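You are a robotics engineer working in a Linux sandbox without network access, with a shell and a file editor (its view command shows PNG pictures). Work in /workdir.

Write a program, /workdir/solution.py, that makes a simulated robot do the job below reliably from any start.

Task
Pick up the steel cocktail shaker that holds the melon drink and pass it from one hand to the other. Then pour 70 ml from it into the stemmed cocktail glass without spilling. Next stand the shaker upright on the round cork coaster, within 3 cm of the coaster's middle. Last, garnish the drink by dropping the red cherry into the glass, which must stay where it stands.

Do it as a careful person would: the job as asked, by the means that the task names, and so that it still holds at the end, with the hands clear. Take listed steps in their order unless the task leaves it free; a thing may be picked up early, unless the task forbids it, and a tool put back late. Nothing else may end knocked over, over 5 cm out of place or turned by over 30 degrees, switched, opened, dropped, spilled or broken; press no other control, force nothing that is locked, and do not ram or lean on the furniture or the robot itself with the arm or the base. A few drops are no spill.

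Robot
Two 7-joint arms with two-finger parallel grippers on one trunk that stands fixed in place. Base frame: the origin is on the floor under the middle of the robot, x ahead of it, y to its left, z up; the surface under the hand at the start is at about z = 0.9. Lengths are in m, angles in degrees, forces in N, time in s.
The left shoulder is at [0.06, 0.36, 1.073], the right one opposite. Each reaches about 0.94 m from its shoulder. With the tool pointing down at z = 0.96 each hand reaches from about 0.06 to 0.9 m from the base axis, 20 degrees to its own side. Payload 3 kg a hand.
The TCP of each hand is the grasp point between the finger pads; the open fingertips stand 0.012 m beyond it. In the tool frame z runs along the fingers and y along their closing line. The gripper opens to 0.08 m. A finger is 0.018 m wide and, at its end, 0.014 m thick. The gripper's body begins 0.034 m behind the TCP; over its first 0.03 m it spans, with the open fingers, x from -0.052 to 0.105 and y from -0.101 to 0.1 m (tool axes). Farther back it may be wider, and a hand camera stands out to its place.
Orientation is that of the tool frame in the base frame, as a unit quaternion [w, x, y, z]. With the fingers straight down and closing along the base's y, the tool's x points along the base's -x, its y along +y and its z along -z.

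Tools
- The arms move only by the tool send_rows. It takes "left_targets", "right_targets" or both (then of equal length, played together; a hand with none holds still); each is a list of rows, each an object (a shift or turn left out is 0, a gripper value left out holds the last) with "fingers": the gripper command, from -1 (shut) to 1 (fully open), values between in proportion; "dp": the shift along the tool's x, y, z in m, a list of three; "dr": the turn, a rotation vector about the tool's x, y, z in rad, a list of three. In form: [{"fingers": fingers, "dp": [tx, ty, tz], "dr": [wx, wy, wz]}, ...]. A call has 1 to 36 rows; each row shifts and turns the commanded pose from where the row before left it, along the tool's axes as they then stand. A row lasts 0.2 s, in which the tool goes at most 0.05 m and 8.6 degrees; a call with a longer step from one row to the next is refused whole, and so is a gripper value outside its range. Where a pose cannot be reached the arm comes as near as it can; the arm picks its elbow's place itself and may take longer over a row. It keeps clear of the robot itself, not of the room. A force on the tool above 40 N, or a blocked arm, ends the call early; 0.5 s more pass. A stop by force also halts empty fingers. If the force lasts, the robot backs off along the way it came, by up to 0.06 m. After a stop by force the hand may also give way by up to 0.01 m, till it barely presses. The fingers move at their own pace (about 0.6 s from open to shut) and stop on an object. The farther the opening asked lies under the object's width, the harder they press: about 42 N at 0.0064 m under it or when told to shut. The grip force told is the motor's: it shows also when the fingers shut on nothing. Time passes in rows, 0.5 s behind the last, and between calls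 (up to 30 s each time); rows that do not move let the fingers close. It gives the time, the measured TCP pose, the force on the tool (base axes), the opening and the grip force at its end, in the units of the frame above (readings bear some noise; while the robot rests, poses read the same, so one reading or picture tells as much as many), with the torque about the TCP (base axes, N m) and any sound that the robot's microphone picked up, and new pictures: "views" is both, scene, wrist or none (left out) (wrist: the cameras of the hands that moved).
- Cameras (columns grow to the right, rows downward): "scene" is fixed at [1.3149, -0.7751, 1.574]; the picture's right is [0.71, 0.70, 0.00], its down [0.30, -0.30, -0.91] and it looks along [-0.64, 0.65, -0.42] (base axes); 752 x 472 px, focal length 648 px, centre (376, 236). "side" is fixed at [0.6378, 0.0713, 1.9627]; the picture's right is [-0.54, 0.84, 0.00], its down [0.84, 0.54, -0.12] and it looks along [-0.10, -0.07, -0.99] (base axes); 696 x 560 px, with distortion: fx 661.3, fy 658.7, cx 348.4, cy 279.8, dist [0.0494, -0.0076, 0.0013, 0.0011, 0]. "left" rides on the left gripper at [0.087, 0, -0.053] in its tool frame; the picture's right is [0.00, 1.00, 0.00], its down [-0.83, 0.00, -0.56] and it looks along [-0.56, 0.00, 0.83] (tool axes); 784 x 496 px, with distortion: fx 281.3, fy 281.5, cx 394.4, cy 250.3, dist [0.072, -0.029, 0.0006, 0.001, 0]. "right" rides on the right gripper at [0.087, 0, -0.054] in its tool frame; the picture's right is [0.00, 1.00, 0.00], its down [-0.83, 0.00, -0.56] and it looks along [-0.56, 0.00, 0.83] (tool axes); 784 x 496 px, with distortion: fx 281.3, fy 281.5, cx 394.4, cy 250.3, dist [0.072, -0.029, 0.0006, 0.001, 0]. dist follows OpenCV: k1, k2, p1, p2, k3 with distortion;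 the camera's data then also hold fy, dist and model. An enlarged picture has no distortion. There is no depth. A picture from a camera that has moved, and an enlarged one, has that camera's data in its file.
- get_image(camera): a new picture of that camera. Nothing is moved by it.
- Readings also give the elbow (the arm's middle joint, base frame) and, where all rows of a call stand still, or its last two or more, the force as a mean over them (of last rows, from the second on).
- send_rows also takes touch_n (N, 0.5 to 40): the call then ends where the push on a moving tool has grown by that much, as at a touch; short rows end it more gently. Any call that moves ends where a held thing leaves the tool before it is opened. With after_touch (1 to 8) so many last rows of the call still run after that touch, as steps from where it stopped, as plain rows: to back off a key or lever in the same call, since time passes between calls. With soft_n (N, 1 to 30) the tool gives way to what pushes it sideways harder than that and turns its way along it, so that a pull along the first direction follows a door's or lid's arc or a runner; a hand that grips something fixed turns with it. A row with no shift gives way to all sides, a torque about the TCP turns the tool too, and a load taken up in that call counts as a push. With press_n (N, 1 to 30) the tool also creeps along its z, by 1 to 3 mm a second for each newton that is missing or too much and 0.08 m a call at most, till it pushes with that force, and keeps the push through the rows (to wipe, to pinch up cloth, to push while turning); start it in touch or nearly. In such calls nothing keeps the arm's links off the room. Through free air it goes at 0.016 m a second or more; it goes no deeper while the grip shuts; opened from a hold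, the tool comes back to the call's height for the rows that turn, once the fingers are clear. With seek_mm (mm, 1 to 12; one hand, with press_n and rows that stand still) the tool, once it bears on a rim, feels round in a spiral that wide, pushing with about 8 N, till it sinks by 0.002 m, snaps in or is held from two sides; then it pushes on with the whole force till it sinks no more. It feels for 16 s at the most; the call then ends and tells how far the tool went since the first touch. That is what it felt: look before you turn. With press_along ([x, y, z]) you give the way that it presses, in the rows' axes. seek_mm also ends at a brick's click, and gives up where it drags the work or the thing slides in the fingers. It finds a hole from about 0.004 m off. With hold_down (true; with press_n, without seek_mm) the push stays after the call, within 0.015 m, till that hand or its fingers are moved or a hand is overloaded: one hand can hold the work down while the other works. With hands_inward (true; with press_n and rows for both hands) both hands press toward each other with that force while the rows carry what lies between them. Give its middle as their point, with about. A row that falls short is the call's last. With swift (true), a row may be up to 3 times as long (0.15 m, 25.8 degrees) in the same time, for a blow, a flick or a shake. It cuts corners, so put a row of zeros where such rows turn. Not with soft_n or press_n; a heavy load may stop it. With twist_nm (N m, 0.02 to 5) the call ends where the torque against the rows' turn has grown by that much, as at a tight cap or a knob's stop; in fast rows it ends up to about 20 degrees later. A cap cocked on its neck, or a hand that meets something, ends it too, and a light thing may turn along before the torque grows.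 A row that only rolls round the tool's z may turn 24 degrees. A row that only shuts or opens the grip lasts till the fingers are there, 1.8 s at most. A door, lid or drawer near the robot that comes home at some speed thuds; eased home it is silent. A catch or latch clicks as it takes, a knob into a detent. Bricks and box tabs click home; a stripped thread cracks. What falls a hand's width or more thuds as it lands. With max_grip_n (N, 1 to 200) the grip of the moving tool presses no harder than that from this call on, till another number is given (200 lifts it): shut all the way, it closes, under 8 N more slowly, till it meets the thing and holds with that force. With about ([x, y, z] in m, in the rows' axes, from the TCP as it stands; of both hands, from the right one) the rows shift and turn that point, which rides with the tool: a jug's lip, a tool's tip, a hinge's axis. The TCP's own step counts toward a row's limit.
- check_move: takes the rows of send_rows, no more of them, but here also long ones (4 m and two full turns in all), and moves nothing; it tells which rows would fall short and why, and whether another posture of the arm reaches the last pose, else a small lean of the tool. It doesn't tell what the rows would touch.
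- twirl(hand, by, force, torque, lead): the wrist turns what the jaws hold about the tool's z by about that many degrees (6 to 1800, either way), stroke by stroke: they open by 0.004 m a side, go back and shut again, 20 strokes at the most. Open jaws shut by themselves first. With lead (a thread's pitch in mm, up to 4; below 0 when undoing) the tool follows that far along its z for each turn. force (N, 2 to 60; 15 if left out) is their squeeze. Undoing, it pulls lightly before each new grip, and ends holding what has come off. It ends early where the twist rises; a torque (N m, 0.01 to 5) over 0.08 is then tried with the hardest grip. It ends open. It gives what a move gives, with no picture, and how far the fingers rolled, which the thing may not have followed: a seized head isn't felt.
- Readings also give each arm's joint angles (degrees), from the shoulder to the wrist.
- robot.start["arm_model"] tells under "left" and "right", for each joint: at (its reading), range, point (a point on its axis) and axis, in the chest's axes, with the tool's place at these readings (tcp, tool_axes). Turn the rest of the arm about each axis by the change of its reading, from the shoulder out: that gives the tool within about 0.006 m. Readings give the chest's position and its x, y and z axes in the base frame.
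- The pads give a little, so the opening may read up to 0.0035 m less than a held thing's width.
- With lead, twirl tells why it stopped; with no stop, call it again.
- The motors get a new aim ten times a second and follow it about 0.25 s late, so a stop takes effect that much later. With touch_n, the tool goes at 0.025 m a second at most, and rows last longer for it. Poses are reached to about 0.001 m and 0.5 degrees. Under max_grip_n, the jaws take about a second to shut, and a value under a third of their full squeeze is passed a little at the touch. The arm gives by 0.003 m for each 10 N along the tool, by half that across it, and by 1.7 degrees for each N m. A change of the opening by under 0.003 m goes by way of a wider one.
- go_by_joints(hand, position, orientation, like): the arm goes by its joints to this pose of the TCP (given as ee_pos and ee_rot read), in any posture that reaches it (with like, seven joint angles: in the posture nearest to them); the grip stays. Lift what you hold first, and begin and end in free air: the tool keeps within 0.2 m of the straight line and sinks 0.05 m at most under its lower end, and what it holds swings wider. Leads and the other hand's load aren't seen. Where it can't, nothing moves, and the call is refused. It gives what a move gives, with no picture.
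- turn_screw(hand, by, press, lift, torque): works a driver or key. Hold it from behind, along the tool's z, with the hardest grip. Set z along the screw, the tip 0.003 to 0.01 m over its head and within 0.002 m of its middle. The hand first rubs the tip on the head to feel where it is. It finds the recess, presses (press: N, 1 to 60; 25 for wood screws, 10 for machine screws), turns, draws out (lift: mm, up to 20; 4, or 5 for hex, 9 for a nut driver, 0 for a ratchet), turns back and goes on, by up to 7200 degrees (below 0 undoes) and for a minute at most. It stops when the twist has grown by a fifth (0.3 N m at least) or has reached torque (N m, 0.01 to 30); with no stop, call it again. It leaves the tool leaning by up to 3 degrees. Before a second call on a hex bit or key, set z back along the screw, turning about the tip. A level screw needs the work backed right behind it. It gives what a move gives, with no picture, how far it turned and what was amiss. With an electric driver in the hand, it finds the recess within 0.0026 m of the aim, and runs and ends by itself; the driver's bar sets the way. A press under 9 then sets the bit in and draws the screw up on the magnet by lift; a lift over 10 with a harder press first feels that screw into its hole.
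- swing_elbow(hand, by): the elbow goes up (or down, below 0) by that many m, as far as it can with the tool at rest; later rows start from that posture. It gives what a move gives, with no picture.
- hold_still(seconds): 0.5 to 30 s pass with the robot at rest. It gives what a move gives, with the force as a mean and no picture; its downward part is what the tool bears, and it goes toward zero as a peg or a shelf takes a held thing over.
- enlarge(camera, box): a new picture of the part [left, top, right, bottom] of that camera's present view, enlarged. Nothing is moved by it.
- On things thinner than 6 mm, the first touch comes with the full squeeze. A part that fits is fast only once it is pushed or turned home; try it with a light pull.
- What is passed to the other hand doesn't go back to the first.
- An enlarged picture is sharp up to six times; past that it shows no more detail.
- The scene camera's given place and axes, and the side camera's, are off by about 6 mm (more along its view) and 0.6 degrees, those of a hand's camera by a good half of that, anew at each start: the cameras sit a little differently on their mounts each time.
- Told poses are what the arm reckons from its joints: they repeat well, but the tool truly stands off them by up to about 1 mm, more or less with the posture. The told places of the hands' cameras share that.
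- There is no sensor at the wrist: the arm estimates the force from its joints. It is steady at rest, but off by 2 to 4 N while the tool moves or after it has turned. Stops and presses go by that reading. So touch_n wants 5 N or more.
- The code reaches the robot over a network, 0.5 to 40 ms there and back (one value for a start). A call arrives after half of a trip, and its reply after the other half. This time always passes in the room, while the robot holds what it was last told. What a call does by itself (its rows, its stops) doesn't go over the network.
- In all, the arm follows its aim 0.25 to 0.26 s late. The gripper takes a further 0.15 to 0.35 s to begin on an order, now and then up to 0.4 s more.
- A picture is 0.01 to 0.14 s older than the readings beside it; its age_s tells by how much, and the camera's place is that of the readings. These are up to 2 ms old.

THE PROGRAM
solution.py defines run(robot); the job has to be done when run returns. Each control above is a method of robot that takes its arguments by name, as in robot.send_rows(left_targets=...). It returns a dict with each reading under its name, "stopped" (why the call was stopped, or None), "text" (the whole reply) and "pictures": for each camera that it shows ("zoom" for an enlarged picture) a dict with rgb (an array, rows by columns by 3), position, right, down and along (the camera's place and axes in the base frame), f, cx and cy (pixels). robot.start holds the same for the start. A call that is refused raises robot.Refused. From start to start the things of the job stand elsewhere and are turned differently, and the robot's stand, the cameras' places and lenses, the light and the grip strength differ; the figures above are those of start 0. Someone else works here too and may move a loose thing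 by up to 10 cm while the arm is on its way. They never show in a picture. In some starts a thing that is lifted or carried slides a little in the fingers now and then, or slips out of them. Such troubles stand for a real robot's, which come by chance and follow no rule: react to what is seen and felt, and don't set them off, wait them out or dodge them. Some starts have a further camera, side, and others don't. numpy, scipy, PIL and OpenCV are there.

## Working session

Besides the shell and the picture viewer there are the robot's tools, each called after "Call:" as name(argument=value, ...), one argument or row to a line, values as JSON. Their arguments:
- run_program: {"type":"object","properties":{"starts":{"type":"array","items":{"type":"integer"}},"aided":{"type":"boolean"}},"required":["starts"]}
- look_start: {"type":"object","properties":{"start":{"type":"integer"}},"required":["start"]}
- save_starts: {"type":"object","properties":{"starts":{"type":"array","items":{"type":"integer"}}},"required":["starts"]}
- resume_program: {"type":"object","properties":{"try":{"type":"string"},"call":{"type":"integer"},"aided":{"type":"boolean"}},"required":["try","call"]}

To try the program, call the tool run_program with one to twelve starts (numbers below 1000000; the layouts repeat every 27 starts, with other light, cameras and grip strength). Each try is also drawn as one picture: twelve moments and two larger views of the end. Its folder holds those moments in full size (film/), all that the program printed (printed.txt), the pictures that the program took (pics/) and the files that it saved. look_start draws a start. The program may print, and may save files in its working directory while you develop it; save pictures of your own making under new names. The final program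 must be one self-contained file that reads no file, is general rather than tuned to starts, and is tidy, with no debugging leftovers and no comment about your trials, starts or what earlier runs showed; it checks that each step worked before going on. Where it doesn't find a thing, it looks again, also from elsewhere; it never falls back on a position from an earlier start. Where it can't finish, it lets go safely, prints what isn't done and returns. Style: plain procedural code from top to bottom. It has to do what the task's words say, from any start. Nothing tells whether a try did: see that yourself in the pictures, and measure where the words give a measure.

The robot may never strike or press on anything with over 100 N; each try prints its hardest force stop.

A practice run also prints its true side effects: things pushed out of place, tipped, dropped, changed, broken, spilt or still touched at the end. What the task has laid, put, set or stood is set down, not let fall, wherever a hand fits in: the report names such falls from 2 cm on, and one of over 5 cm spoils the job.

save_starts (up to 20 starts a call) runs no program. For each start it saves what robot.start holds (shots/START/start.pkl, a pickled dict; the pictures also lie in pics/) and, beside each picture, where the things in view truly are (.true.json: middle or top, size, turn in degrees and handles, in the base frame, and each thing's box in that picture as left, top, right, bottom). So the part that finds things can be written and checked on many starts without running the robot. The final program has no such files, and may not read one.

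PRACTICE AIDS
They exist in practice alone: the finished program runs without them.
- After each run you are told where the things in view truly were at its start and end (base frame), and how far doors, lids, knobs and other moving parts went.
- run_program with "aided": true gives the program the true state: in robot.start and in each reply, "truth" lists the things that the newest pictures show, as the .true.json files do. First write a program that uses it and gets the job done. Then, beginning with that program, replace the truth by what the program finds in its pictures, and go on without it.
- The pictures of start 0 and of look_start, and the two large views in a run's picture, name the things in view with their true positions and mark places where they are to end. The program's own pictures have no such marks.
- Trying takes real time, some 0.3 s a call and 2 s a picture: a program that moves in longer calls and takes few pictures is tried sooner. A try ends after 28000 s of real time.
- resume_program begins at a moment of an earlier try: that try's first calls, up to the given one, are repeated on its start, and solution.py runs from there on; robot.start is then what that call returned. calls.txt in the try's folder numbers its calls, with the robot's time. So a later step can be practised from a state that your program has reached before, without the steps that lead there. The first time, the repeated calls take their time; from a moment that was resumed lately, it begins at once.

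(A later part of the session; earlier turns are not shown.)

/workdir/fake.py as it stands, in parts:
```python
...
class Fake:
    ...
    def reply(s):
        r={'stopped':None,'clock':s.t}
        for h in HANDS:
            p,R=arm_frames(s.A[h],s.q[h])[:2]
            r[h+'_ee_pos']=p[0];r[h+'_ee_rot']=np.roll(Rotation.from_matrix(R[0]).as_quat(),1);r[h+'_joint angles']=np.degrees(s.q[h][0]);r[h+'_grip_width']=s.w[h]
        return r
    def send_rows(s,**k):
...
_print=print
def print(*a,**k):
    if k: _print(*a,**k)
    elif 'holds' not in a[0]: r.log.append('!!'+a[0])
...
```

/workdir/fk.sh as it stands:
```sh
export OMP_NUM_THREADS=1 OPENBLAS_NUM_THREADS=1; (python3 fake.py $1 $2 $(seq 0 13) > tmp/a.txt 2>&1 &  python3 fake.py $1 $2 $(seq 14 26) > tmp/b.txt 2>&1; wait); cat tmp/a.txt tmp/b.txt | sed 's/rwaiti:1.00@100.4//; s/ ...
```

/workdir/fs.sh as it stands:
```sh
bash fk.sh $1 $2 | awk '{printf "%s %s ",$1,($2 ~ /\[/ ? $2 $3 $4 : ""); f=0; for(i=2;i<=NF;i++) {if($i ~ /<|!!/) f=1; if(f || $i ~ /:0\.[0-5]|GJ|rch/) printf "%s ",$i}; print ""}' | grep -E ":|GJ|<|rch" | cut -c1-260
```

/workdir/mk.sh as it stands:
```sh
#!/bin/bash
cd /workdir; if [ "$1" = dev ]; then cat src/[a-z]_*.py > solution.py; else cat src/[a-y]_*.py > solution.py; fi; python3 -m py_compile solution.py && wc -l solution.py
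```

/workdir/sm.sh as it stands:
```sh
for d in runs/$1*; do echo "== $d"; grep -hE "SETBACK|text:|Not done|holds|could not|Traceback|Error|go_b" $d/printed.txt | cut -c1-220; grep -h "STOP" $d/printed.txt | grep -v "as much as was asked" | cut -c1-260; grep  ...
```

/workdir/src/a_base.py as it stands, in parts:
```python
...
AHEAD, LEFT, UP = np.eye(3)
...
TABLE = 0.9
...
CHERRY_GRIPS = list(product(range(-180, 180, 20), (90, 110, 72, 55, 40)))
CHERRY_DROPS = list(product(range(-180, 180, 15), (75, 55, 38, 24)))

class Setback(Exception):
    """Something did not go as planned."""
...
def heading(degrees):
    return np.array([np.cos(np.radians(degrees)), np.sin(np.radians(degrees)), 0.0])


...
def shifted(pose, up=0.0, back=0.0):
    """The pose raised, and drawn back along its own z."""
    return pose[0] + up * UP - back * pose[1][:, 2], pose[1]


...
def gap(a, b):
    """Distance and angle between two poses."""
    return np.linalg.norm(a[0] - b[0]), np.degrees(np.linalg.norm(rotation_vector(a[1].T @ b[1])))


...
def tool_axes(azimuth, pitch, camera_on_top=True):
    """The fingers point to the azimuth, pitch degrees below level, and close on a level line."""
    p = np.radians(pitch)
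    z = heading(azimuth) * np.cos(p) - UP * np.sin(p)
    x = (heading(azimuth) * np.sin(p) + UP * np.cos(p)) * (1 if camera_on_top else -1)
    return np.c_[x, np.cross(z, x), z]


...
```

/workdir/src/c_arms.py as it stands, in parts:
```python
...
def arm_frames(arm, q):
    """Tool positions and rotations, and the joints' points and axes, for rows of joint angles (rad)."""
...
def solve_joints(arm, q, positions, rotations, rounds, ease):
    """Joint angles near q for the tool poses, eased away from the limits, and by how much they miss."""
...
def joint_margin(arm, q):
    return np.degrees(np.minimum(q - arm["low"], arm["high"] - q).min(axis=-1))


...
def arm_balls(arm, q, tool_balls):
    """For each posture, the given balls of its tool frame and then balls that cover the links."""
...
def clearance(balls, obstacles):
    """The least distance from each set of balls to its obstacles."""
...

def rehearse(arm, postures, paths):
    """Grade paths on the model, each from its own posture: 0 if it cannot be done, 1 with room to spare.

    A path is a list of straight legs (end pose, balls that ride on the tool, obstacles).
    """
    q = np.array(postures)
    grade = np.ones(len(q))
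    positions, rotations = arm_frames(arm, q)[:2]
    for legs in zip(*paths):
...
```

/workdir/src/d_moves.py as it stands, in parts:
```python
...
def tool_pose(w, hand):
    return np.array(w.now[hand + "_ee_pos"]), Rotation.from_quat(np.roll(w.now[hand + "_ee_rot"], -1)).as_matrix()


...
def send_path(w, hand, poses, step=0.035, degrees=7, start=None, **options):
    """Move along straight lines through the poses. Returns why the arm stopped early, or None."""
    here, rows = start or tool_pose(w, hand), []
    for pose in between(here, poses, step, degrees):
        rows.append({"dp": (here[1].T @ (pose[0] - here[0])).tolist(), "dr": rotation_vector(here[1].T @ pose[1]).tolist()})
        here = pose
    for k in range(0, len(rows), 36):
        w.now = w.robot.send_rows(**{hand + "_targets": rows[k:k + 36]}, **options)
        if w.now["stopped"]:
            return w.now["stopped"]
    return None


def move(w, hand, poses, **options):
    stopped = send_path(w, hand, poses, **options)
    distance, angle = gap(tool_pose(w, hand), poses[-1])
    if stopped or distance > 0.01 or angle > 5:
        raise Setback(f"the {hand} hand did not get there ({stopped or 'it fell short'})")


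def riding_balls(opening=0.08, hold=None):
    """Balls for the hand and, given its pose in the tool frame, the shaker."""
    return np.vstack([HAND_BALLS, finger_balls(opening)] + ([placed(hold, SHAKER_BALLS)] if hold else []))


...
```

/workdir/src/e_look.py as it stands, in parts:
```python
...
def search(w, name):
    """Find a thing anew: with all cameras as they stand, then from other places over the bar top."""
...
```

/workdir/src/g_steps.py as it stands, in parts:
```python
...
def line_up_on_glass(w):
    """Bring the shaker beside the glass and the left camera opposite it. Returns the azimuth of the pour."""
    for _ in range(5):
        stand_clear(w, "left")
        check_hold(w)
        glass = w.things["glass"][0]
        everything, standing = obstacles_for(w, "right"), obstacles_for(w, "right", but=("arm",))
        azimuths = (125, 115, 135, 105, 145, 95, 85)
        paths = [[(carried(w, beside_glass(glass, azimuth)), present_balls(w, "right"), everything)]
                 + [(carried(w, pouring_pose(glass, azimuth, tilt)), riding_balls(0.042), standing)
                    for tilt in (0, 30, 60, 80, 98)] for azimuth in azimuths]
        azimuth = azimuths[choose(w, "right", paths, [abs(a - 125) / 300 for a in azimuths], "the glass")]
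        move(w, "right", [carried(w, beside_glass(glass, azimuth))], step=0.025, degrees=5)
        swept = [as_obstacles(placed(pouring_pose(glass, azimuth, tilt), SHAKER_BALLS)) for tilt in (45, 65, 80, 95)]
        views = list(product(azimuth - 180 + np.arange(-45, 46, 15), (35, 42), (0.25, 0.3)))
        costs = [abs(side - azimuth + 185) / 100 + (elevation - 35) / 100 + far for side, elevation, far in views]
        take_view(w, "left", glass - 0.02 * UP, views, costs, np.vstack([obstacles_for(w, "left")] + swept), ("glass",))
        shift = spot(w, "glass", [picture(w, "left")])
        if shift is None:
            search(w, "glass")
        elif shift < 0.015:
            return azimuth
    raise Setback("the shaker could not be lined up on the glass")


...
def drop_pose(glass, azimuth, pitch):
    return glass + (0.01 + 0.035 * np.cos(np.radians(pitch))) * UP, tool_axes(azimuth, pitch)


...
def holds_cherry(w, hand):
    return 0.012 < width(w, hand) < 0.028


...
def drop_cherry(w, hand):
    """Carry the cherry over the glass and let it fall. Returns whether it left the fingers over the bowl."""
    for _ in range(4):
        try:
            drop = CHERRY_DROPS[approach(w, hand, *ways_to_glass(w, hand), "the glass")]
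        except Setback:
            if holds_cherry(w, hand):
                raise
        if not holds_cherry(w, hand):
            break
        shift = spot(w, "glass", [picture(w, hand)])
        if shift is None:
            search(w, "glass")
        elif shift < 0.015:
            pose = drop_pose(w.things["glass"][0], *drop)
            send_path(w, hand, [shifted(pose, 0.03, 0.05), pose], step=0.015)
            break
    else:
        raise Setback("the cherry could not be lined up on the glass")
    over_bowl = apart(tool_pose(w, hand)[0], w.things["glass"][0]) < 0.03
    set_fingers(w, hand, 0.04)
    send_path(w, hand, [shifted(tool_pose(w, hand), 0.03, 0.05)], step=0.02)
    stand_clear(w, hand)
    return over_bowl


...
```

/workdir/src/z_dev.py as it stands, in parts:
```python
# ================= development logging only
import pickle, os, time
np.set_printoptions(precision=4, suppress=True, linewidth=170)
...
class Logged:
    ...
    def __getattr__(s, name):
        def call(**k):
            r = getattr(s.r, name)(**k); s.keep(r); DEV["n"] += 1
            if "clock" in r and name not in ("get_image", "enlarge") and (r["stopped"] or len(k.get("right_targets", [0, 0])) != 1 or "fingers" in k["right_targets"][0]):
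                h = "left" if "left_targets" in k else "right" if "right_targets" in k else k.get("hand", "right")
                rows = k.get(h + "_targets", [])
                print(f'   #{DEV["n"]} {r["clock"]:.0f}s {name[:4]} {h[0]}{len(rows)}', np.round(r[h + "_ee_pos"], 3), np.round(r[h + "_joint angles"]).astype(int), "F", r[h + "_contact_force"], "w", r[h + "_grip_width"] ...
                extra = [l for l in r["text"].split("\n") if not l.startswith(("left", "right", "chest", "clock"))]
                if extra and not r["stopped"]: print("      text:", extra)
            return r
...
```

```bash
cd /workdir && cp -r src src_bak2 && python3 - <<'EOF'
import re
p='src/c_arms.py'; s=open(p).read()
i=s.index('def rehearse(')
s=s[:i]+'''def room(arm, q, riding, obstacles):
    """For each posture, its room (0 none, 1 plenty) to the joints' limits, full stretch, bar top and obstacles."""
    balls = arm_balls(arm, q, riding)
    links_height = (balls[..., 2] - balls[..., 3])[:, riding.shape[1]:].min(axis=1) - TABLE
    return np.c_[(joint_margin(arm, q) - 1) / 10, (np.degrees(q[:, 3]) - 36) / 20,
                 (links_height - 0.015) / 0.045, (clearance(balls, obstacles) - 0.003) / 0.027]


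def rehearse(arm, postures, paths):
    """Grade paths on the model, each from its own posture: 0 if it cannot be done, 1 with room to spare.

    A path is a list of straight legs (end pose, balls that ride on the tool, obstacles).
    Only room that shrinks counts, so the way out of a tight place stays open.
    """
    q, grade, had = np.array(postures), np.ones(len(paths)), None
    positions, rotations = arm_frames(arm, q)[:2]
    for legs in zip(*paths):
        poses, riding, obstacles = zip(*legs)
        ends, end_rotations = (np.array(part) for part in zip(*poses))
        riding, obstacles = np.array(riding), np.array(obstacles)
        had = room(arm, q, riding, obstacles) if had is None else had
        spins = Rotation.from_matrix(rotations.transpose(0, 2, 1) @ end_rotations).as_rotvec()
        farthest, widest = (np.linalg.norm(v, axis=1).max() for v in (ends - positions, spins))
        steps = 1 + int(max(farthest / 0.04, widest / 0.2))
        for k in np.arange(1, steps + 1) / steps:
            live = np.flatnonzero(grade > 0)
            if not len(live):
                return np.zeros(len(q))
            before = q[live]
            q[live], miss = solve_joints(arm, before, (positions + k * (ends - positions))[live],
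                                         rotations[live] @ Rotation.from_rotvec(k * spins[live]).as_matrix(), 3, 0)
            has = room(arm, q[live], riding[live], obstacles[live])
            grade[live] = np.min([grade[live], miss < 0.002, (40 - np.degrees(abs(q[live] - before).max(axis=1))) / 15,
                                  np.where(has < had[live] - 0.005, has, 1).min(axis=1)], axis=0)
            had[live] = has
        positions, rotations = ends, end_rotations
    return np.maximum(grade, 0)
'''
open(p,'w').write(s)

p='src/d_moves.py'; s=open(p).read()
old=s[s.index('    for k in range(0, len(rows), 36):'):s.index('def riding_balls')]
new='''    for k in range(0, len(rows), 36):
        w.now = w.robot.send_rows(**{hand + "_targets": rows[k:k + 36]}, **options)
        if w.now["stopped"] or "out of reach" in w.now["text"]:
            break
    distance, angle = gap(tool_pose(w, hand), poses[-1])
    return w.now["stopped"] or ("it fell short" if distance > 0.01 or angle > 5 else None)


def move(w, hand, poses, **options):
    hindrance = send_path(w, hand, poses, **options)
    if hindrance:
        raise Setback(f"the {hand} hand did not get there ({hindrance})")


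'''
s=s.replace(old,new).replace("Returns why the arm stopped early, or None.","Returns why the hand did not arrive, or None.")
open(p,'w').write(s)

p='src/g_steps.py'; s=open(p).read()
old='''            send_path(w, hand, [shifted(pose, 0.03, 0.05), pose], step=0.015)
            break
'''
new='''            send_path(w, hand, [shifted(pose, 0.03, 0.05)], step=0.015)
            if send_path(w, hand, [pose], step=0.015) is None or not holds_cherry(w, hand):
                break
'''
assert old in s
s=s.replace(old,new)
open(p,'w').write(s)

p='src/z_dev.py'; s=open(p).read()
s=s.replace('''if not l.startswith(("left", "right", "chest", "clock"))]''','''if "out of reach" in l or not l.startswith(("left", "right", "chest", "clock"))]''')
s+='''    sys.stdout.flush()
'''
s=s.replace("import pickle, os, time","import pickle, os, time, sys\n_print = print\ndef print(*a):\n    with open('log.txt', 'a') as f: _print(*a, file=f)\n    if not str(a[0]).startswith('  ') or 'SETBACK' in a[0] or 'text:' in a[0]: _print(*a)")
open(p,'w').write(s)
p='fake.py'; s=open(p).read()
s=s.replace("r={'stopped':None,","r={'stopped':None,'text':'',")
open(p,'w').write(s)
EOF
cat dv.py | head -20; cat sm.sh; sed -i 's/printed.txt/log.txt/g' sm.sh; ./mk.sh; time bash fs.sh 0 0
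```

```text
import json,pickle,glob,time,sys,os
for f in sorted(glob.glob('/workdir/src/[a-y]_*.py')): exec(compile(open(f).read(),f,'exec'))
np.set_printoptions(precision=4,suppress=True,linewidth=170)
def things(s):
    th={}
    for f in glob.glob(f'shots/{s}/pics/*.true.json'):
        for t in json.load(open(f))['things']: th[t['name']]=t
    return th
def truth(s):
    th=things(s)
    o=[np.array(th[k]['centre']) for k in ('right cocktail shaker','cocktail glass','coaster','cocktail cherry')]
    o[0]=o[0]-[0.016,0,0.079];return o
def tpose(r,h):
    q=r[h+'_ee_rot'];return np.array(r[h+'_ee_pos'],float),Rotation.from_quat([*q[1:],q[0]]).as_matrix()
def load(f):
    d=json.load(open(f.replace('.png','.json')))
    for k in ('position','right','down','along','dist'):
        if k in d: d[k]=np.array(d[k],float)
    d['camera']=f.split('_')[-1][:-4]
    d['rgb']=cv2.imread(f)[:,:,::-1].copy();return d
for d in runs/$1*; do echo "== $d"; grep -hE "SETBACK|text:|Not done|holds|could not|Traceback|Error|go_b" $d/printed.txt | cut -c1-220; grep -h "STOP" $d/printed.txt | grep -v "as much as was asked" | cut -c1-260; grep -h "PLAN" $d/printed.txt | awk -F': ' '{split($2,a," "); if (a[1]<0.6) print}'; grep -h METER $d/printed.txt | awk '{printf "%s/%s ",$4,$6} END {print ""}'; grep -h "SPOT" $d/printed.txt | grep -E "shift (0.0[2-9]|0.1|None)" | grep -v "cherry \['scene" | cut -c1-150; done
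1465 solution.py
14  lcherr:0.37@-180/70 
24  lglass:0.46@-75/24 
real	0m47.668s
user	1m16.555s
sys	0m1.766s
```

```bash
cd /workdir && for s in 1 2 3 4; do echo "seed $s"; bash fs.sh 0.1 $s; done
```

```text
seed 1
3 1[-0.05-0.02]lshake:0.81@-42/3 
11 2[0.050.08]lshake:0.97@-20/3 
16 3[0.03-0.06] rcherr@140/72 GJr 
18 3[-0.06-0.02]lshake:0.97@-20/3 
22 0[-0.010.07]lshake:0.86@42/3 
23 2[0.050.08]lshake:0.75@-42/3 
24 1[0.060.05]lshake@-20/3 lglass:0.38@-45/24 
seed 2
1 1[0.070.04]lshake:0.96@-30/3 GJl 
3 2[-0.010.08]lshake:0.81@-42/3 
16 2[-0.010.08]lshake:0.85@30/3 
17 1[0.040.06]lshake@-20/3 GJl 
18 2[-0.03-0.06]lshake:0.97@-20/3 
22 3[-0.080.02]lshake:0.96@30/3 
23 1[-0.08-0.01]lshake:0.75@-42/3 
24 1[0.05-0.05] <the left hand has no clear way to the glass> <the left hand has no clear way to the glass> <the left hand has no clear way to the glass> !!Not done: the garnish; the left hand has no clear way to the glass. lthe c@-80/72 157s cpu13 
seed 3
3 1[-0.01-0.06]lshake:0.81@-42/3 
11 3[0.04-0.04] lcherr:0.42@160/70 
13 3[-0.-0.09]lshake:0.96@-30/3 
15 0[-0.05-0.03]lshake:0.58@-30/3 lshake:0.58@-30/3 
16 1[-0.060.01]lshake:0.85@30/3 
17 1[-0.01-0.06]lshake@-20/3 GJl 
18 1[-0.07-0.01]lshake:0.89@-20/3 
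22 2[-0.090.02]lshake:0.96@30/3 
23 2[0.080.02]lshake:0.75@-42/3 
24 2[0.070.04]lshake@-20/3 <the right hand has no clear way to set the shaker down> the s:0.89@50 lview@-105/11 lcherr:0.96@-80/72 <the left hand has no clear way to the glass> <the left hand has no clear way to the glass> <the left hand has no clear way to th
seed 4
1 3[0.070.04]lshake:0.96@-30/3 
7 1[-0.1-0.] GJl 
8 1[-0.040.05]lshake:0.93@10/3 lcherr:0.35@80/70 
14 2[-0.1-0.01]lshake@-20/3 lcherr:0.37@-180/70 
17 1[0.05-0.06] <the left hand has no clear way to the glass> <the left hand has no clear way to the glass> <the left hand has no clear way to the glass> !!Not done: the garnish; the left hand has no clear way to the glass. lthe c@-100/90 158s cpu15 
18 1[-0.070.01]lshake:0.89@-20/3 
20 1[0.08-0.03] <the left hand has no clear way to a place to look from> glass@55 <the left hand has no clear way to a place to look from> glass@55 <the left hand has no clear way to a place to look from> !!Not done: pouring, standing the shaker on the coaster
22 2[-0.06-0.03]lshake:0.96@30/3 
24 3[-0.060.01]lshake@-20/3 GJr rcherr:0.91@0/55 GJr 
```

```bash
cd /workdir && python3 - <<'EOF'
p='src/a_base.py'; s=open(p).read()
s=s.replace("(75, 55, 38, 24)))","(75, 55, 38, 24, 12)))")
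open(p,'w').write(s)
p='src/g_steps.py'; s=open(p).read()
old='''    return glass + (0.01 + 0.035 * np.cos(np.radians(pitch))) * UP, tool_axes(azimuth, pitch)
'''
new='''    """The hand's pose over the bowl. Nearly level fingers, for a far glass, stop short of its middle."""
    short = 0.02 if pitch < 20 else 0
    return glass + (0.01 + 0.035 * np.cos(np.radians(pitch))) * UP - short * heading(azimuth), tool_axes(azimuth, pitch)
'''
assert old in s; s=s.replace(old,new)
old="views = list(product(azimuth - 180 + np.arange(-45, 46, 15), (35, 42), (0.25, 0.3)))"
new="views = list(product(azimuth - 180 + np.arange(-60, 61, 15), (35, 42), (0.25, 0.3, 0.38)))"
assert old in s; s=s.replace(old,new)
s=s.replace("(elevation - 35) / 100 + far for side","(elevation - 35) / 100 + 2 * far for side")
open(p,'w').write(s)
EOF
for s in 2 3 4 5 6; do echo "seed $s"; bash fs.sh 0.1 $s | grep -E "<|:0\.[0-3]"; done
```

```text
seed 2
24 1[0.05-0.05] <the left hand has no clear way to the glass> <the left hand has no clear way to the glass> <the left hand has no clear way to the glass> !!Not done: the garnish; the left hand has no clear way to the glass. lthe c@-80/72 157s cpu15 
seed 3
24 2[0.070.04]lshake@-20/3 <the right hand has no clear way to set the shaker down> the s:0.89@50 lview@-105/11 lcherr:0.96@-80/72 <the left hand has no clear way to the glass> <the left hand has no clear way to the glass> <the left hand has no clear way to th
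seed 4
8 1[-0.040.05]lshake:0.93@10/3 lcherr:0.35@80/70 
14 2[-0.1-0.01]lshake@-20/3 lcherr:0.37@-180/70 
seed 5
14 2[0.03-0.07] lcherr:0.37@-180/70 
seed 6
14 2[-0.070.07]lshake@-20/3 lcherr:0.37@-180/70 
24 2[0.050.06]lshake@-20/3 <the right hand has no clear way to set the shaker down> the s:0.89@50 lview@-105/11 lcherr:0.97@-80/72 <the left hand has no clear way to the glass> <the left hand has no clear way to the glass> <the left hand has no clear way to th
```

```bash
cd /workdir && cat src/b_vision.py; ./mk.sh; python3 -m pyflakes solution.py 2>&1 | head; awk 'length>120 {print FILENAME": "FNR": "length}' src/[a-y]*.py
```

```text
# ---------------------------------------------------------------- pictures

def project(pic, points):
    """Pixels of points in the base frame; those far out of view land outside the picture."""
    axes = np.array([pic["right"], pic["down"], pic["along"]])
    c = (points - pic["position"]) @ axes.T
    depth = np.maximum(c[..., 2], 1e-3)
    x, y = c[..., 0] / depth, c[..., 1] / depth
    if "dist" in pic:
        k1, k2, p1, p2, k3 = pic["dist"]
        r2 = np.minimum(x * x + y * y, 2.8)
        radial = 1 + r2 * (k1 + r2 * (k2 + r2 * k3))
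        x, y = x * radial + p2 * r2 + 2 * x * (p1 * y + p2 * x) * (r2 < 2.8), \
            y * radial + p1 * r2 + 2 * y * (p1 * y + p2 * x) * (r2 < 2.8)
    return np.stack([pic["f"] * x + pic["cx"], pic.get("fy", pic["f"]) * y + pic["cy"]], axis=-1)


def sight_line(pic, pixel):
    xy = (np.asarray(pixel, float) - [pic["cx"], pic["cy"]]) / [pic["f"], pic.get("fy", pic["f"])]
    if "dist" in pic:
        xy = cv2.undistortPoints(xy.reshape(1, 1, 2), np.eye(3), np.asarray(pic["dist"], float)).ravel()
    return unit(xy[0] * pic["right"] + xy[1] * pic["down"] + pic["along"])


def on_level(pic, pixel, z):
    line = sight_line(pic, pixel)
    return pic["position"] + line * (z - pic["position"][2]) / min(line[2], -1e-6)


def in_picture(pic, pixels, border=2):
    size = np.array(pic["rgb"].shape[1::-1])
    return np.all((pixels > border) & (pixels < size - 1 - border), axis=-1)


def sample(image, pixels):
    """Image values at an array of pixels (rows x columns x 2); zero outside."""
    maps = np.clip(pixels, -10, 5000).astype(np.float32)
    return np.concatenate([cv2.remap(image, maps[k:k + 30000], None, cv2.INTER_LINEAR)
                           for k in range(0, len(maps), 30000)])


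def shrunk(pic, factor):
    small = {key: pic[key] for key in ("position", "right", "down", "along", "dist", "camera") if key in pic}
    return dict(small, rgb=cv2.resize(pic["rgb"], None, fx=1 / factor, fy=1 / factor, interpolation=cv2.INTER_AREA),
                f=pic["f"] / factor, fy=pic.get("fy", pic["f"]) / factor,
                cx=(pic["cx"] + 0.5) / factor - 0.5, cy=(pic["cy"] + 0.5) / factor - 0.5)


def log_grey(pic):
    if "grey" not in pic:
        pic["grey"] = cv2.GaussianBlur(np.log(pic["rgb"].mean(axis=2, dtype=np.float32) + 30), (0, 0), 0.9)
    return pic["grey"]


def colours(pic):
    """The picture's colours relative to the white of the bar top."""
    if "colours" not in pic:
        rgb = cv2.GaussianBlur(pic["rgb"].astype(np.float32), (0, 0), 0.8)
        flat = rgb[::3, ::3].reshape(-1, 3)
        darkest = flat.min(axis=1)
        low, high = np.percentile(darkest, [75, 95])
        pic["colours"] = rgb / np.maximum(np.median(flat[(darkest >= low) & (darkest <= high)], axis=0), 1)
    return pic["colours"]


def edge_field(pic, blur):
    """The direction of nearby edges as (cos, sin) of the doubled angle, weak where there are none."""
    if ("edges", blur) not in pic:
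        gy, gx = np.gradient(log_grey(pic))
        xx, yy, xy = (cv2.GaussianBlur(a, (0, 0), blur) for a in (gx * gx, gy * gy, gx * gy))
        pic["edges", blur] = np.dstack([yy - xx, -2 * xy]) / (xx + yy + 0.015 ** 2)[..., None]
    return pic["edges", blur]


def pad_offset(pic, tool):
    """How far a hand's camera sits from its told place (tool axes), judged by the open finger pads."""
    grey = colours(pic).mean(axis=2)
    lhs, rhs = np.zeros((3, 3)), np.zeros(3)
    for side in (-1, 1):
        pad = np.array([0.004, side * 0.0433, 0.0])
        u, v = project(pic, tool[0] + tool[1] @ pad).astype(int)
        dark = np.zeros(grey.shape, np.uint8)
        window = np.s_[v - 65:v + 65, u - 60:u + 60]
        dark[window] = grey[window] < 0.24
        dark = cv2.morphologyEx(dark, cv2.MORPH_OPEN, np.ones((13, 13), np.uint8))
        _, _, stats, middles = cv2.connectedComponentsWithStats(dark)
        fitting = [m for s, m in zip(stats[1:], middles[1:]) if 1800 < s[4] < 4600]
        if len(fitting) != 1:
            return None
        line = tool[1].T @ sight_line(pic, fitting[0])
        across = np.eye(3) - np.outer(line, line)
        lhs, rhs = lhs + across, rhs + across @ pad
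    offset = np.linalg.solve(lhs, rhs) - CAMERA_AT
    return offset if np.linalg.norm(offset) < 0.016 else None


# ---------------------------------------------------------------- outlines and their fit to pictures

def circle(middle, radius, n=48, u=(1, 0, 0), v=(0, 1, 0)):
    """An outline is an array of rows (point, tangent)."""
    a = np.linspace(0, 2 * np.pi, n, endpoint=False)[:, None]
    return np.hstack([np.asarray(middle) + radius * (np.cos(a) * u + np.sin(a) * v), np.cos(a) * v - np.sin(a) * u])


def segment(a, b):
    a, b = np.asarray(a, float), np.asarray(b, float)
    n = int(np.linalg.norm(b - a) / 0.005)
    return np.hstack([a + (np.arange(n)[:, None] + 0.5) / n * (b - a), np.tile(unit(b - a), (n, 1))])


def flap_axes(azimuth, reach):
    """Middle, hinge direction and upward direction of the open lid or strainer."""
    out = heading(azimuth)
    rise = UP * np.cos(np.radians(13)) + out * np.sin(np.radians(13))
    return reach * out + 0.2 * UP, np.cross(UP, out), rise


def inside_shaker(p):
    inside = (np.hypot(p[..., 0], p[..., 1]) < BARREL_R - 0.001) & (abs(p[..., 2] - 0.079) < 0.077)
    for x0, x1, half, z0, z1 in BLOCKS:
        inside |= np.all((p > [x0, 0.001 - half, z0]) & (p < [x1 - 0.001, half - 0.001, z1 - 0.001]), axis=-1)
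    for azimuth, reach, radius in FLAPS:
        middle, along, rise = flap_axes(azimuth, reach)
        d = p - middle
        inside |= (np.hypot(d @ along, d @ rise) < radius - 0.002) & (abs(d @ np.cross(along, rise)) < 0.003)
    return inside


def shaker_outline(eye):
    """The shaker's edges that can be seen from a point, all in the shaker's frame."""
    parts = [circle([0, 0, SHAKER_H - 0.001], RIM_R), circle([0, 0, SHAKER_H], 0.0325), circle([0, 0, 0.001], 0.0345)]
    spread = np.degrees(np.arccos(min(1.0, BARREL_R / np.hypot(eye[0], eye[1]))))
    for side in (-1, 1):
        flank = BARREL_R * heading(bearing(eye) + side * spread)
        parts.append(segment(flank + 0.01 * UP, flank + 0.15 * UP))
    for x0, x1, half, z0, z1 in BLOCKS:
        parts += [segment([x1, y, z0], [x1, y, z1]) for y in (-half, half)]
        for z in (z0, z1):
            parts += [segment([x1, -half, z], [x1, half, z])] + [segment([x0, y, z], [x1, y, z]) for y in (-half, half)]
    for azimuth, reach, radius in FLAPS:
        middle, along, rise = flap_axes(azimuth, reach)
        parts.append(circle(middle, radius, 36, along, rise))
    outline = np.vstack(parts)
    points = outline[:, None, :3]
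    toward_eye = points + unit(eye - points) * np.arange(0.005, 0.2, 0.004)[:, None]
    return outline[~inside_shaker(toward_eye).any(axis=1)]


def glass_outline(eye):
    """The glass's rim, about the rim's middle."""
    return circle([0, 0, 0], GLASS_R, 120)


def draw_outline(pic, outline, positions, rotations):
    """Pixels and unit tangents of an outline at many poses."""
    points = outline[:, :3] @ rotations.transpose(0, 2, 1) + positions[:, None]
    pixels = project(pic, points)
    ahead = project(pic, points + 1e-4 * outline[:, 3:] @ rotations.transpose(0, 2, 1)) - pixels
    return pixels, ahead / (np.linalg.norm(ahead, axis=-1, keepdims=True) + 1e-9)


def edge_support(pic, pixels, tangents, blur):
    """For each drawn outline, how well the picture's edges run along it (0 for clutter, 1 at best)."""
    field = sample(edge_field(pic, blur), pixels)
    tx, ty = tangents[..., 0], tangents[..., 1]
    return (field[..., 0] * (tx * tx - ty * ty) + field[..., 1] * 2 * tx * ty).mean(axis=-1)


def varied(pose, modes, amounts):
    """Poses near a pose. A mode is a shift and a rotation vector in the thing's own frame."""
    twists = amounts @ modes
    return pose[0] + twists[:, :3] @ pose[1].T, pose[1] @ Rotation.from_rotvec(twists[:, 3:]).as_matrix()


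def shift_mode(direction, length):
    return np.r_[length * np.asarray(direction, float), 0, 0, 0]


def turn_mode(axis, degrees, pivot=(0, 0, 0)):
    spin = np.radians(degrees) * np.asarray(axis, float)
    return np.r_[np.cross(pivot, spin), spin]


def outlines_at(pics, outline_from, pose, modes, amounts):
    positions, rotations = varied(pose, modes, amounts[None])
    return [outline_from(rotations[0].T @ (pic["position"] - positions[0])) for pic in pics]


def rough_fit(pics, outline_from, pose, modes, seed):
    """The amounts of the modes that lay the outline near edges, by a shrinking random search."""
    rng = np.random.default_rng(seed)
    best, spread = np.zeros(len(modes)), np.eye(len(modes))
    for blur, count in ((6, 3000), (4, 1000), (4, 600), (2.5, 500), (2.5, 400), (1.5, 400)):
        trials = np.vstack([best, rng.multivariate_normal(best, spread, count)])
        score = -0.002 * (trials ** 2).sum(axis=1)
        for pic, outline in zip(pics, outlines_at(pics, outline_from, pose, modes, best)):
            score += edge_support(pic, *draw_outline(pic, outline[::2], *varied(pose, modes, trials)), blur) / len(pics)
        elite = trials[np.argsort(-score)[:count // 40]]
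        best, spread = elite[0], np.cov(elite.T) + 0.03 * spread
    return best


def edge_strength(grey, pixels, normals):
    return abs(sample(grey, pixels + normals) - sample(grey, pixels - normals))


def line_strength(grey, pixels, normals):
    beside = (sample(grey, pixels + 2.5 * normals) + sample(grey, pixels - 2.5 * normals)) / 2
    return np.maximum(beside - sample(grey, pixels), 0)


def fine_fit(pics, outline_from, pose, modes, best, strength):
    """Settle the outline on the nearest edges or dark lines by least squares. Returns the pose and its support."""
    n = len(modes)
    for reach in (6, 5, 4, 3, 3, 3):
        offsets = np.arange(-reach, reach + 0.01, 0.25)
        nudged = varied(pose, modes, best + np.vstack([np.zeros(n), 1e-3 * np.eye(n)]))
        rows, misses, strengths = [], [], []
        for pic, outline in zip(pics, outlines_at(pics, outline_from, pose, modes, best)):
            pixels, tangents = draw_outline(pic, outline, *nudged)
            seen = in_picture(pic, pixels[0], reach + 2)
            if seen.mean() < 0.15:
                return pose, 0.0
            pixels, normals = pixels[:, seen], tangents[0, seen] @ [[0, 1], [-1, 0]]
            line = pixels[0][:, None] + offsets[:, None] * normals[:, None]
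            slope = strength(log_grey(pic), line, normals[:, None])
            peak = np.argmax(slope * np.exp(-0.5 * (offsets / reach) ** 2), axis=1)
            strengths.append(slope[np.arange(len(peak)), peak] * (abs(offsets[peak]) < reach))
            misses.append(offsets[peak])
            rows.append(((pixels[1:] - pixels[0]) * normals).sum(axis=2).T / 1e-3)
        rows, misses, strengths = np.vstack(rows), np.concatenate(misses), np.concatenate(strengths)
        step = np.zeros(n)
        for _ in range(4):
            weights = 0.1 * strengths / (strengths + 0.05) / (1 + ((misses - rows @ step) / (reach / 2)) ** 2)
            step = np.linalg.solve(rows.T @ (weights[:, None] * rows) + np.eye(n), rows.T @ (weights * misses) - best)
        best = best + step
    positions, rotations = varied(pose, modes, best[None])
    support = []
    for pic, outline in zip(pics, outlines_at(pics, outline_from, pose, modes, best)):
        pixels, tangents = draw_outline(pic, outline, positions, rotations)
        seen = in_picture(pic, pixels[0])
        support.append(edge_support(pic, pixels[:, seen], tangents[:, seen], 1.5)[0] if seen.any() else 0.0)
    return (positions[0], rotations[0]), float(np.mean(support))


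def fit_outline(pics, outline_from, pose, modes, searches=1, strength=edge_strength, trust=0.0):
    """Fit a thing's pose to the pictures. Returns it and its support: the share of the outline that lies on edges.

    The modes tell how far it is likely to be from the given pose; a fit found farther off must be better by trust.
    """
    modes = np.array(modes)
    starts = [np.zeros(len(modes))] + [rough_fit(pics, outline_from, pose, modes, seed) for seed in range(searches)]
    fits = [fine_fit(pics, outline_from, pose, modes, start, strength) for start in starts]
    return fits[int(np.argmax([support + trust * (k == 0) for k, (_, support) in enumerate(fits)]))]


# ---------------------------------------------------------------- searching the bar top

def table_grid(z, step=0.005):
    xs, ys = (np.arange(low, high, step) for low, high in WORK_AREA)
    return np.stack(np.meshgrid(xs, ys, [z], indexing="ij"), axis=-1)[:, :, 0]


def best_places(grid, score, count):
    """The highest peaks of a score over the grid."""
    peaks = np.argwhere(score >= cv2.dilate(score, np.ones((13, 13), np.uint8)))
    peaks = sorted(peaks, key=lambda k: -score[tuple(k)])[:count]
    return [(grid[tuple(k)], float(score[tuple(k)])) for k in peaks]


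def search_round_thing(pics, rings, flanks=None):
    """Likely places of an upright thing made of rings (radius, height) and perhaps a round wall."""
    grid = table_grid(TABLE)
    places = grid.reshape(-1, 3)
    outline = np.vstack([circle([0, 0, z], radius, n) for radius, z, n in rings])
    total = np.zeros(grid.shape[:2], np.float32)
    for pic in pics:
        points = places[:, None] + outline[:, :3]
        tangents = np.broadcast_to(outline[:, 3:], points.shape)
        if flanks:
            across = unit(np.cross(UP, places - pic["position"]))
            wall = np.stack([places + side * flanks[0] * across + z * UP
                             for side in (-1, 1) for z in np.linspace(0.02, flanks[1], 10)], axis=1)
            points = np.concatenate([points, wall], axis=1)
            tangents = np.concatenate([tangents, np.broadcast_to(UP, wall.shape)], axis=1)
        pixels = project(pic, points)
        ahead = project(pic, points + 1e-4 * tangents) - pixels
        ahead /= np.linalg.norm(ahead, axis=-1, keepdims=True) + 1e-9
        score = np.maximum(edge_support(pic, pixels, ahead, 1.5), 0).reshape(total.shape).astype(np.float32)
        slack = 3 if pic["camera"] in HANDS else 7
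        total += cv2.dilate(score, np.ones((slack, slack), np.uint8)) ** 2 + 0.3 * score ** 2 * (slack == 3)
    return best_places(grid, total, 3)


def search_shaker(pics):
    return search_round_thing(pics, [(RIM_R, SHAKER_H, 24)], (BARREL_R, 0.15))


def search_glass(pics):
    return search_round_thing(pics, [(GLASS_R, GLASS_TOP - TABLE, 36), (0.032, 0.002, 10)])


def find_coaster(pic, hole=0.0, least=0.45):
    """The middle of the cork disc and the share of it that is seen outside a covered hole; or None."""
    grid = table_grid(COASTER_TOP - 0.001, 0.002)
    red, green, blue = np.moveaxis(cv2.GaussianBlur(colours(pic), (0, 0), 1.0), -1, 0)
    cork = (red > 0.3) & (blue < 0.72 * red) & (green < 0.9 * red) & (green > 0.5 * red) & (blue < green)
    cork = sample(cork.astype(np.float32), project(pic, grid))
    radius = np.hypot(*np.mgrid[-32:33, -32:33]) * 0.002
    disc = np.clip((COASTER_R - radius) / 0.002 + 0.5, 0, 1)
    kernel = (disc * (radius >= hole) - 1.5 * (1 - disc) * (radius < 0.064)) / (disc * (radius >= hole)).sum()
    score = cv2.filter2D(cork, -1, kernel.astype(np.float32), borderType=cv2.BORDER_CONSTANT)
    share = float(score.max())
    if share < least:
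        return None
    return at_height(grid[score > share - 0.02].mean(axis=0), COASTER_TOP), share


def red_patches(pic):
    """Middle and area of each patch of deep red."""
    c = colours(pic)
    red = (c[..., 0] > 0.12) & (np.maximum(c[..., 1], c[..., 2]) < 0.55 * c[..., 0]) & (c[..., 1] < c[..., 2] + 0.15 * c[..., 0])
    red = cv2.morphologyEx(red.astype(np.uint8), cv2.MORPH_CLOSE, np.ones((3, 3), np.uint8))
    hulls = [cv2.convexHull(contour) for contour in cv2.findContours(red, cv2.RETR_EXTERNAL, cv2.CHAIN_APPROX_NONE)[0]]
    moments = [cv2.moments(hull) for hull in hulls]
    return [(np.array([m["m10"], m["m01"]]) / m["m00"], m["m00"]) for m in moments if m["m00"] > 12]


def ball_area(pic, point):
    """The area in pixels that a cherry at this point would cover."""
    line = unit(point - pic["position"])
    u = unit(np.cross(line, pic["right"]))
    return cv2.contourArea(project(pic, circle(point, CHERRY_R, 16, u, np.cross(line, u))[:, :3]).astype(np.float32))


def find_cherry(pic):
    """A red ball of the right size with bare bar top around it, and how well it fits; or None."""
    found = []
    for middle, area in red_patches(pic):
        point = on_level(pic, middle, CHERRY_Z)
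        if not all(low < value < high for value, (low, high) in zip(point, WORK_AREA)):
            continue
        size = area / ball_area(pic, point)
        around = sample(colours(pic), project(pic, circle(at_height(point, TABLE), 0.028, 24)[None, :, :3]))[0]
        bare = np.mean(around.min(axis=1) > 0.55)
        if 0.4 < size < 1.5 and bare > 0.45:
            found.append((point, bare * min(size, 0.8) / 0.8))
    return max(found, key=lambda f: f[1]) if found else None


1467 solution.py
python3.13: No module named pyflakes
src/b_vision.py: 322: 129
src/c_arms.py: 50: 124
src/c_arms.py: 97: 123
src/d_moves.py: 27: 124
src/e_look.py: 56: 130
src/e_look.py: 108: 122
src/g_steps.py: 317: 122
src/g_steps.py: 371: 123
src/g_steps.py: 500: 122
```

```bash
cd /workdir && sed -n 1,45p runs/019_start123/printed.txt | cut -c1-290; ls runs/019_start123/pics | head -20; grep -l "left the tool" runs/*/printed.txt
```

```text
  SPOT #0 shaker ['scene', 'right', 'left', 'side'] shift 0.0 [0.5983 0.415  0.9   ] 0.5 ERR [-0.7 -2. ]
  SPOT #0 glass ['scene', 'right', 'left', 'side'] shift 0.0 [0.7211 0.2056 1.04  ] 0.0 ERR [-1.9 -2.4]
  SPOT #0 coaster ['scene', 'right', 'left', 'side'] shift 0.0 [0.599 0.02  0.906] 0.0 ERR [-2. -4.]
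  SPOT #0 cherry ['scene', 'right', 'left', 'side'] shift 0.0 [0.661  0.3465 0.91  ] 0.0 ERR [6.  0.5]
   #1 7s send r18 [ 0.5  -0.3   1.28] [ 11  -9 -30 120  71 114  65] F [-1.4, -0.6, 0.1] w 0.0799 0.1  
  PLAN right its waiting place: 1.00 az 100 pitch 4
   #2 13s send l26 [0.486 0.449 1.134] [-13 -36 -11 163 118  47  40] F [0.6, 2.3, -0.3] w 0.0799 0.1  
  PLAN left the shaker: 0.99 az -20 pitch 3
  SPOT #3 shaker ['left'] shift 0.0037 [0.6005 0.4177 0.9   ] -0.0 ERR [1.5 0.7]
  SPOT #3 glass ['left'] shift 0.0053 [0.7251 0.2091 1.04  ] 0.0 ERR [2.1 1.1]
   #4 16s send l4 [0.517 0.442 1.012] [-11 -11 -14 161 129  65  21] F [0.3, 3.1, 0.3] w 0.0799 0.1  
  SPOT #5 shaker ['left'] shift 0.0007 [0.6003 0.4171 0.9   ] 0.2 ERR [1.3 0.1]
   #6 18s send l7 [0.583 0.418 1.008] [ -7  -2 -10 152 138  63  20] F [2.4, 3.3, -0.9] w 0.0799 0.1  
   #7 20s send l1 [0.583 0.417 1.007] [ -7  -2 -10 152 138  63  19] F [2.0, 2.5, -1.2] w 0.0673 24.8  
   #8 22s send l4 [0.583 0.418 1.038] [ -7  -7 -10 151 136  58  23] F [1.5, 3.5, -6.0] w 0.067 24.1  
  HOLD #9 ['left'] sup 0.79 tcp [-0.003   0.0012  0.112 ] pitch -4.6 mid [0.598  0.4179 1.0033] tilt 7.7 yaw -91.2 {'centre': [0.595, 0.419, 1.003], 'yaw': -94.0, 'tilt': 10, 'foot_top_z': [0.915, 1.091]}
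   #10 24s send l8 [0.581 0.418 1.133] [ -6 -19  -8 148 131  46  34] F [0.3, 3.5, 0.5] w 0.0049 25.3 STOP stopped in row 7 (left hand): the held thing left the tool; the commanded pose is now the measured one 
   #11 27s send l25 [0.583 0.418 1.077] [ -6 -12  -9 150 135  53  27] F [-0.1, -0.7, -0.6] w 0.0049 25.5 STOP stopped in row 14 (left hand): the force on the tool changed by as much as was asked; the commanded pose now lies on the row's line, as far along as the tool got 
   #12 29s send l1 [0.582 0.419 1.077] [ -6 -12 -10 151 135  54  27] F [-1.1, -0.3, -2.7] w 0.0797 0.0  
   #13 30s send l5 [0.511 0.444 1.081] [-10 -24 -14 161 126  54  30] F [-0.9, -0.3, -0.5] w 0.0799 0.1  
   #14 32s send l4 [0.484 0.474 1.134] [-14 -30 -20 158  98  61  47] F [-1.0, -1.7, -2.3] w 0.0799 0.0  
  PLAN left the shaker: 1.00 az -31 pitch 3
  SPOT #15 shaker ['left'] shift 0.0343 [0.5975 0.45   0.9   ] -14.9 ERR [1.5 0. ]
  SPOT #15 glass ['left'] shift 0.0005 [0.7256 0.2093 1.04  ] 0.0 ERR [2.6 1.3]
   #16 35s send l4 [0.499 0.513 1.132] [-14 -21 -26 150  92  70  47] F [-1.0, -1.0, -1.7] w 0.0799 0.0  
  PLAN left the shaker: 1.00 az -35 pitch 3
  SPOT #17 shaker ['left'] shift 0.0004 [0.5978 0.4498 0.9   ] -15.6 ERR [ 1.8 -0.2]
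  SPOT #17 glass ['left'] shift None [0.7256 0.2093 1.04  ] 0.0 ERR [2.6 1.3]
   #18 38s send l4 [0.524 0.495 1.012] [-11   0 -27 149 103  80  30] F [0.8, 0.0, 0.0] w 0.0799 0.0  
  SPOT #19 shaker ['left'] shift 0.0022 [0.5997 0.4488 0.9   ] -18.4 ERR [ 3.7 -1.2]
   #20 41s send l8 [0.583 0.456 1.008] [ -7   6 -22 143 109  78  31] F [-3.7, 1.2, -1.0] w 0.0799 0.1  
   #21 43s send l1 [0.583 0.455 1.008] [ -7   6 -22 143 109  78  30] F [-1.8, 0.6, -0.5] w 0.0677 25.0  
   #22 44s send l4 [0.584 0.455 1.038] [ -7   2 -22 143 107  75  34] F [-1.5, -2.4, -6.2] w 0.0677 25.5  
  HOLD #23 ['left'] sup 0.71 tcp [-0.0006  0.0001  0.1067] pitch 3.4 mid [0.5996 0.4501 1.0103] tilt 0.4 yaw -106.6 {'centre': [0.599, 0.451, 1.009], 'yaw': -106.0, 'tilt': 0, 'foot_top_z': [0.929, 1.088]}
   #24 47s send l8 [0.582 0.455 1.183] [ -6 -16 -19 140 100  64  52] F [0.2, -0.6, -7.6] w 0.0677 24.8  
  HOLD #25 ['left'] sup 0.78 tcp [ 0.     -0.0003  0.1066] pitch 3.8 mid [0.5983 0.4503 1.1556] tilt 0.8 yaw -106.4 {'centre': [0.598, 0.451, 1.154], 'yaw': -106.0, 'tilt': 0, 'foot_top_z': [1.074, 1.233]}
   #26 48s send l1 [0.584 0.454 1.181] [ -6 -16 -19 140  99  63  53] F [0.7, -2.6, -7.3] w 0.0677 25.2  
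  PLAN left the right hand: 1.00 az -97 pitch 4
   #27 53s send l19 [0.499 0.    1.181] [ 18  -5   3 129  95  77  55] F [-1.6, -1.4, -6.4] w 0.0677 25.1  
   #28 54s send r1 [ 0.5  -0.3   1.28] [ 11  -9 -30 119  71 114  64] F [-0.7, -0.8, -0.8] w 0.0661 0.1  
  HOLD #29 ['left'] sup 0.74 tcp [0.0006 0.0009 0.1068] pitch 4.1 mid [ 0.5021 -0.0152  1.1532] tilt 0.4 yaw -163.9 {'centre': [0.503, -0.015, 1.151], 'yaw': -165.0, 'tilt': 1, 'foot_top_z': [1.072, 1.231]}
   #30 56s send r7 [ 0.532 -0.121  1.158] [ 20   4 -17 122  79  98  53] F [-1.8, -0.9, -1.0] w 0.0661 0.1  
  HOLD #32 ['left', 'right'] sup 0.65 tcp [0.0009 0.0006 0.1067] pitch 3.7 mid [ 0.5028 -0.0146  1.1532] tilt 0.2 yaw -161.5 {'centre': [0.503, -0.015, 1.152], 'yaw': -165.0, 'tilt': 1, 'foot_top_z': [1.072, 1.231]}
   #33 60s send r9 [ 0.513 -0.043  1.15 ] [ 25   4 -12 123  83  92  53] F [-1.2, -0.2, 0.1] w 0.0661 0.1  
   #34 61s send r1 [ 0.512 -0.043  1.15 ] [ 25   4 -12 123  83  92  53] F [-2.3, 0.2, -0.2] w 0.0427 25.0  
000_left.json
000_left.png
000_right.json
000_right.png
000_scene.json
000_scene.png
000_side.json
000_side.png
005_left.json
005_left.png
007_left.json
007_left.png
012_left.json
012_left.png
020_left.json
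020_left.png
022_left.json
022_left.png
025_left.json
025_left.png
runs/013_start7/printed.txt
runs/019_start123/printed.txt
```

```bash
cd /workdir && python3 - <<'EOF'
import glob,re
for f in sorted(glob.glob('runs/01[0-9]*/printed.txt')):
    L=open(f).read().split('\n'); out=[]
    for i,l in enumerate(L):
        m=re.match(r"  HOLD #(\d+) \['left'\] sup (\S+) tcp \[([^\]]*)\] pitch (\S+) mid.*tilt (\S+) yaw.*?('tilt': (\d+))?[^t]*(foot_top_z.*)?$",l)
        if l.startswith("  HOLD") and "['left']" in l:
            t=re.search(r"tcp \[([^\]]*)\] pitch (\S+)",l); tt=re.search(r"tilt (\S+) yaw",l); tr=re.search(r"'tilt': (\d+)",l)
            prev=L[i-1]; F=re.search(r"F \[([^\]]*)\] w (\S+) (\S+)",prev); z=re.search(r"l\d+ \[([^\]]*)\]",prev)
            if F and z: out.append(f"z{float(z[1].split()[2]):.2f}:s{(float(t[1].split()[2])-0.108)*1000:+.1f}/t{tt[1]}({tr and tr[1]})/F{F[1].split(',')[2].strip()}")
            g=F and F[3]
    print(f[5:-12],g,*out)
EOF
```

```text
010_start2 0.0 z1.03:s+0.0/t0.1(0)/F-9.5 z1.18:s-0.3/t0.9(1)/F-10.1
011_start0 0.0 z1.03:s-0.5/t0.3(0)/F-7.7 z1.18:s-0.1/t2.7(0)/F-9.7
011_start12 0.3 z1.03:s-0.6/t0.8(4)/F-4.4 z1.18:s-0.6/t1.3(4)/F-4.9
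011_start5 0.1 z1.03:s-1.8/t0.3(0)/F-6.4 z1.18:s-1.2/t1.4(2)/F-6.2
013_start1 0.1 z1.03:s+0.6/t14.9(15)/F-8.7 z1.18:s+0.8/t0.8(1)/F-9.1
013_start4 0.1 z1.03:s-0.6/t4.8(5)/F-8.0 z1.18:s-0.7/t1.7(1)/F-7.5
013_start7 45.1 z1.03:s+20.4/t1.3(2)/F-5.2
014_start7 45.1
015_start7 45.1
016_start22 0.0 z1.04:s-0.6/t5.7(5)/F-2.9 z1.18:s-0.6/t5.2(5)/F-5.4
016_start24 0.1 z1.04:s-1.1/t0.5(1)/F-5.1 z1.18:s-1.2/t0.2(0)/F-2.9
016_start3 0.1 z1.04:s-0.5/t0.9(0)/F-5.3 z1.18:s+0.1/t1.2(1)/F-5.8
016_start7 0.1 z1.04:s-1.5/t0.5(1)/F-6.8 z1.18:s-2.1/t0.2(0)/F-6.2
017_start24 0.1
018_start112 0.0 z1.04:s+20.2/t0.2(1)/F-3.9 z1.04:s-0.7/t2.0(2)/F-6.0 z1.18:s-0.5/t2.3(2)/F-5.5
018_start122 0.0 z1.04:s-0.3/t0.5(0)/F-4.7 z1.18:s-0.4/t0.5(0)/F-3.8
018_start124 0.0 z1.04:s+0.6/t10.5(10)/F-10.3 z1.18:s+0.5/t10.7(10)/F-7.4
018_start129 0.1 z1.04:s+0.2/t14.3(15)/F-6.4 z1.18:s+0.4/t14.2(14)/F-4.8
018_start131 0.0 z1.04:s+27.6/t1.9(3)/F0.7 z1.04:s-1.0/t0.5(0)/F-3.0 z1.18:s-0.4/t2.8(3)/F-6.6
018_start132 0.1 z1.04:s+0.1/t0.3(0)/F-2.8 z1.18:s-0.4/t0.5(0)/F-2.0
019_start108 0.0 z1.04:s-0.9/t0.9(0)/F-2.1 z1.18:s-1.1/t1.0(0)/F-2.6
019_start109 0.0 z1.04:s-0.2/t0.7(0)/F-5.6 z1.18:s+0.0/t1.3(1)/F-6.3
019_start110 0.0 z1.04:s+0.6/t4.2(5)/F-2.4 z1.18:s+0.8/t3.8(5)/F-3.1
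019_start113 0.0 z1.04:s+0.3/t1.5(0)/F-1.8 z1.18:s+0.6/t1.7(1)/F-2.4
019_start114 0.1 z1.04:s+0.4/t0.7(0)/F-5.2 z1.18:s+0.8/t0.2(1)/F-6.8
019_start116 0.0 z1.04:s-0.8/t0.3(0)/F-2.3 z1.18:s+0.1/t8.6(8)/F-1.0
019_start117 0.1 z1.04:s-1.1/t0.3(0)/F-11.1 z1.18:s-1.2/t0.0(0)/F-10.7
019_start118 0.2 z1.04:s-0.8/t0.1(0)/F-8.2 z1.18:s-1.2/t0.5(0)/F-8.5
019_start119 0.1 z1.04:s+3.5/t15.6(17)/F-2.5 z1.18:s+8.9/t16.4(18)/F-1.4
019_start121 0.0 z1.04:s+0.5/t14.3(15)/F-0.7 z1.18:s+0.6/t14.0(14)/F-0.1
019_start123 0.1 z1.04:s+4.0/t7.7(10)/F-6.0 z1.04:s-1.3/t0.4(0)/F-6.2 z1.18:s-1.4/t0.8(0)/F-7.6
019_start125 0.1 z1.04:s+2.1/t16.7(17)/F-8.5 z1.18:s+2.0/t16.1(17)/F-7.9
```

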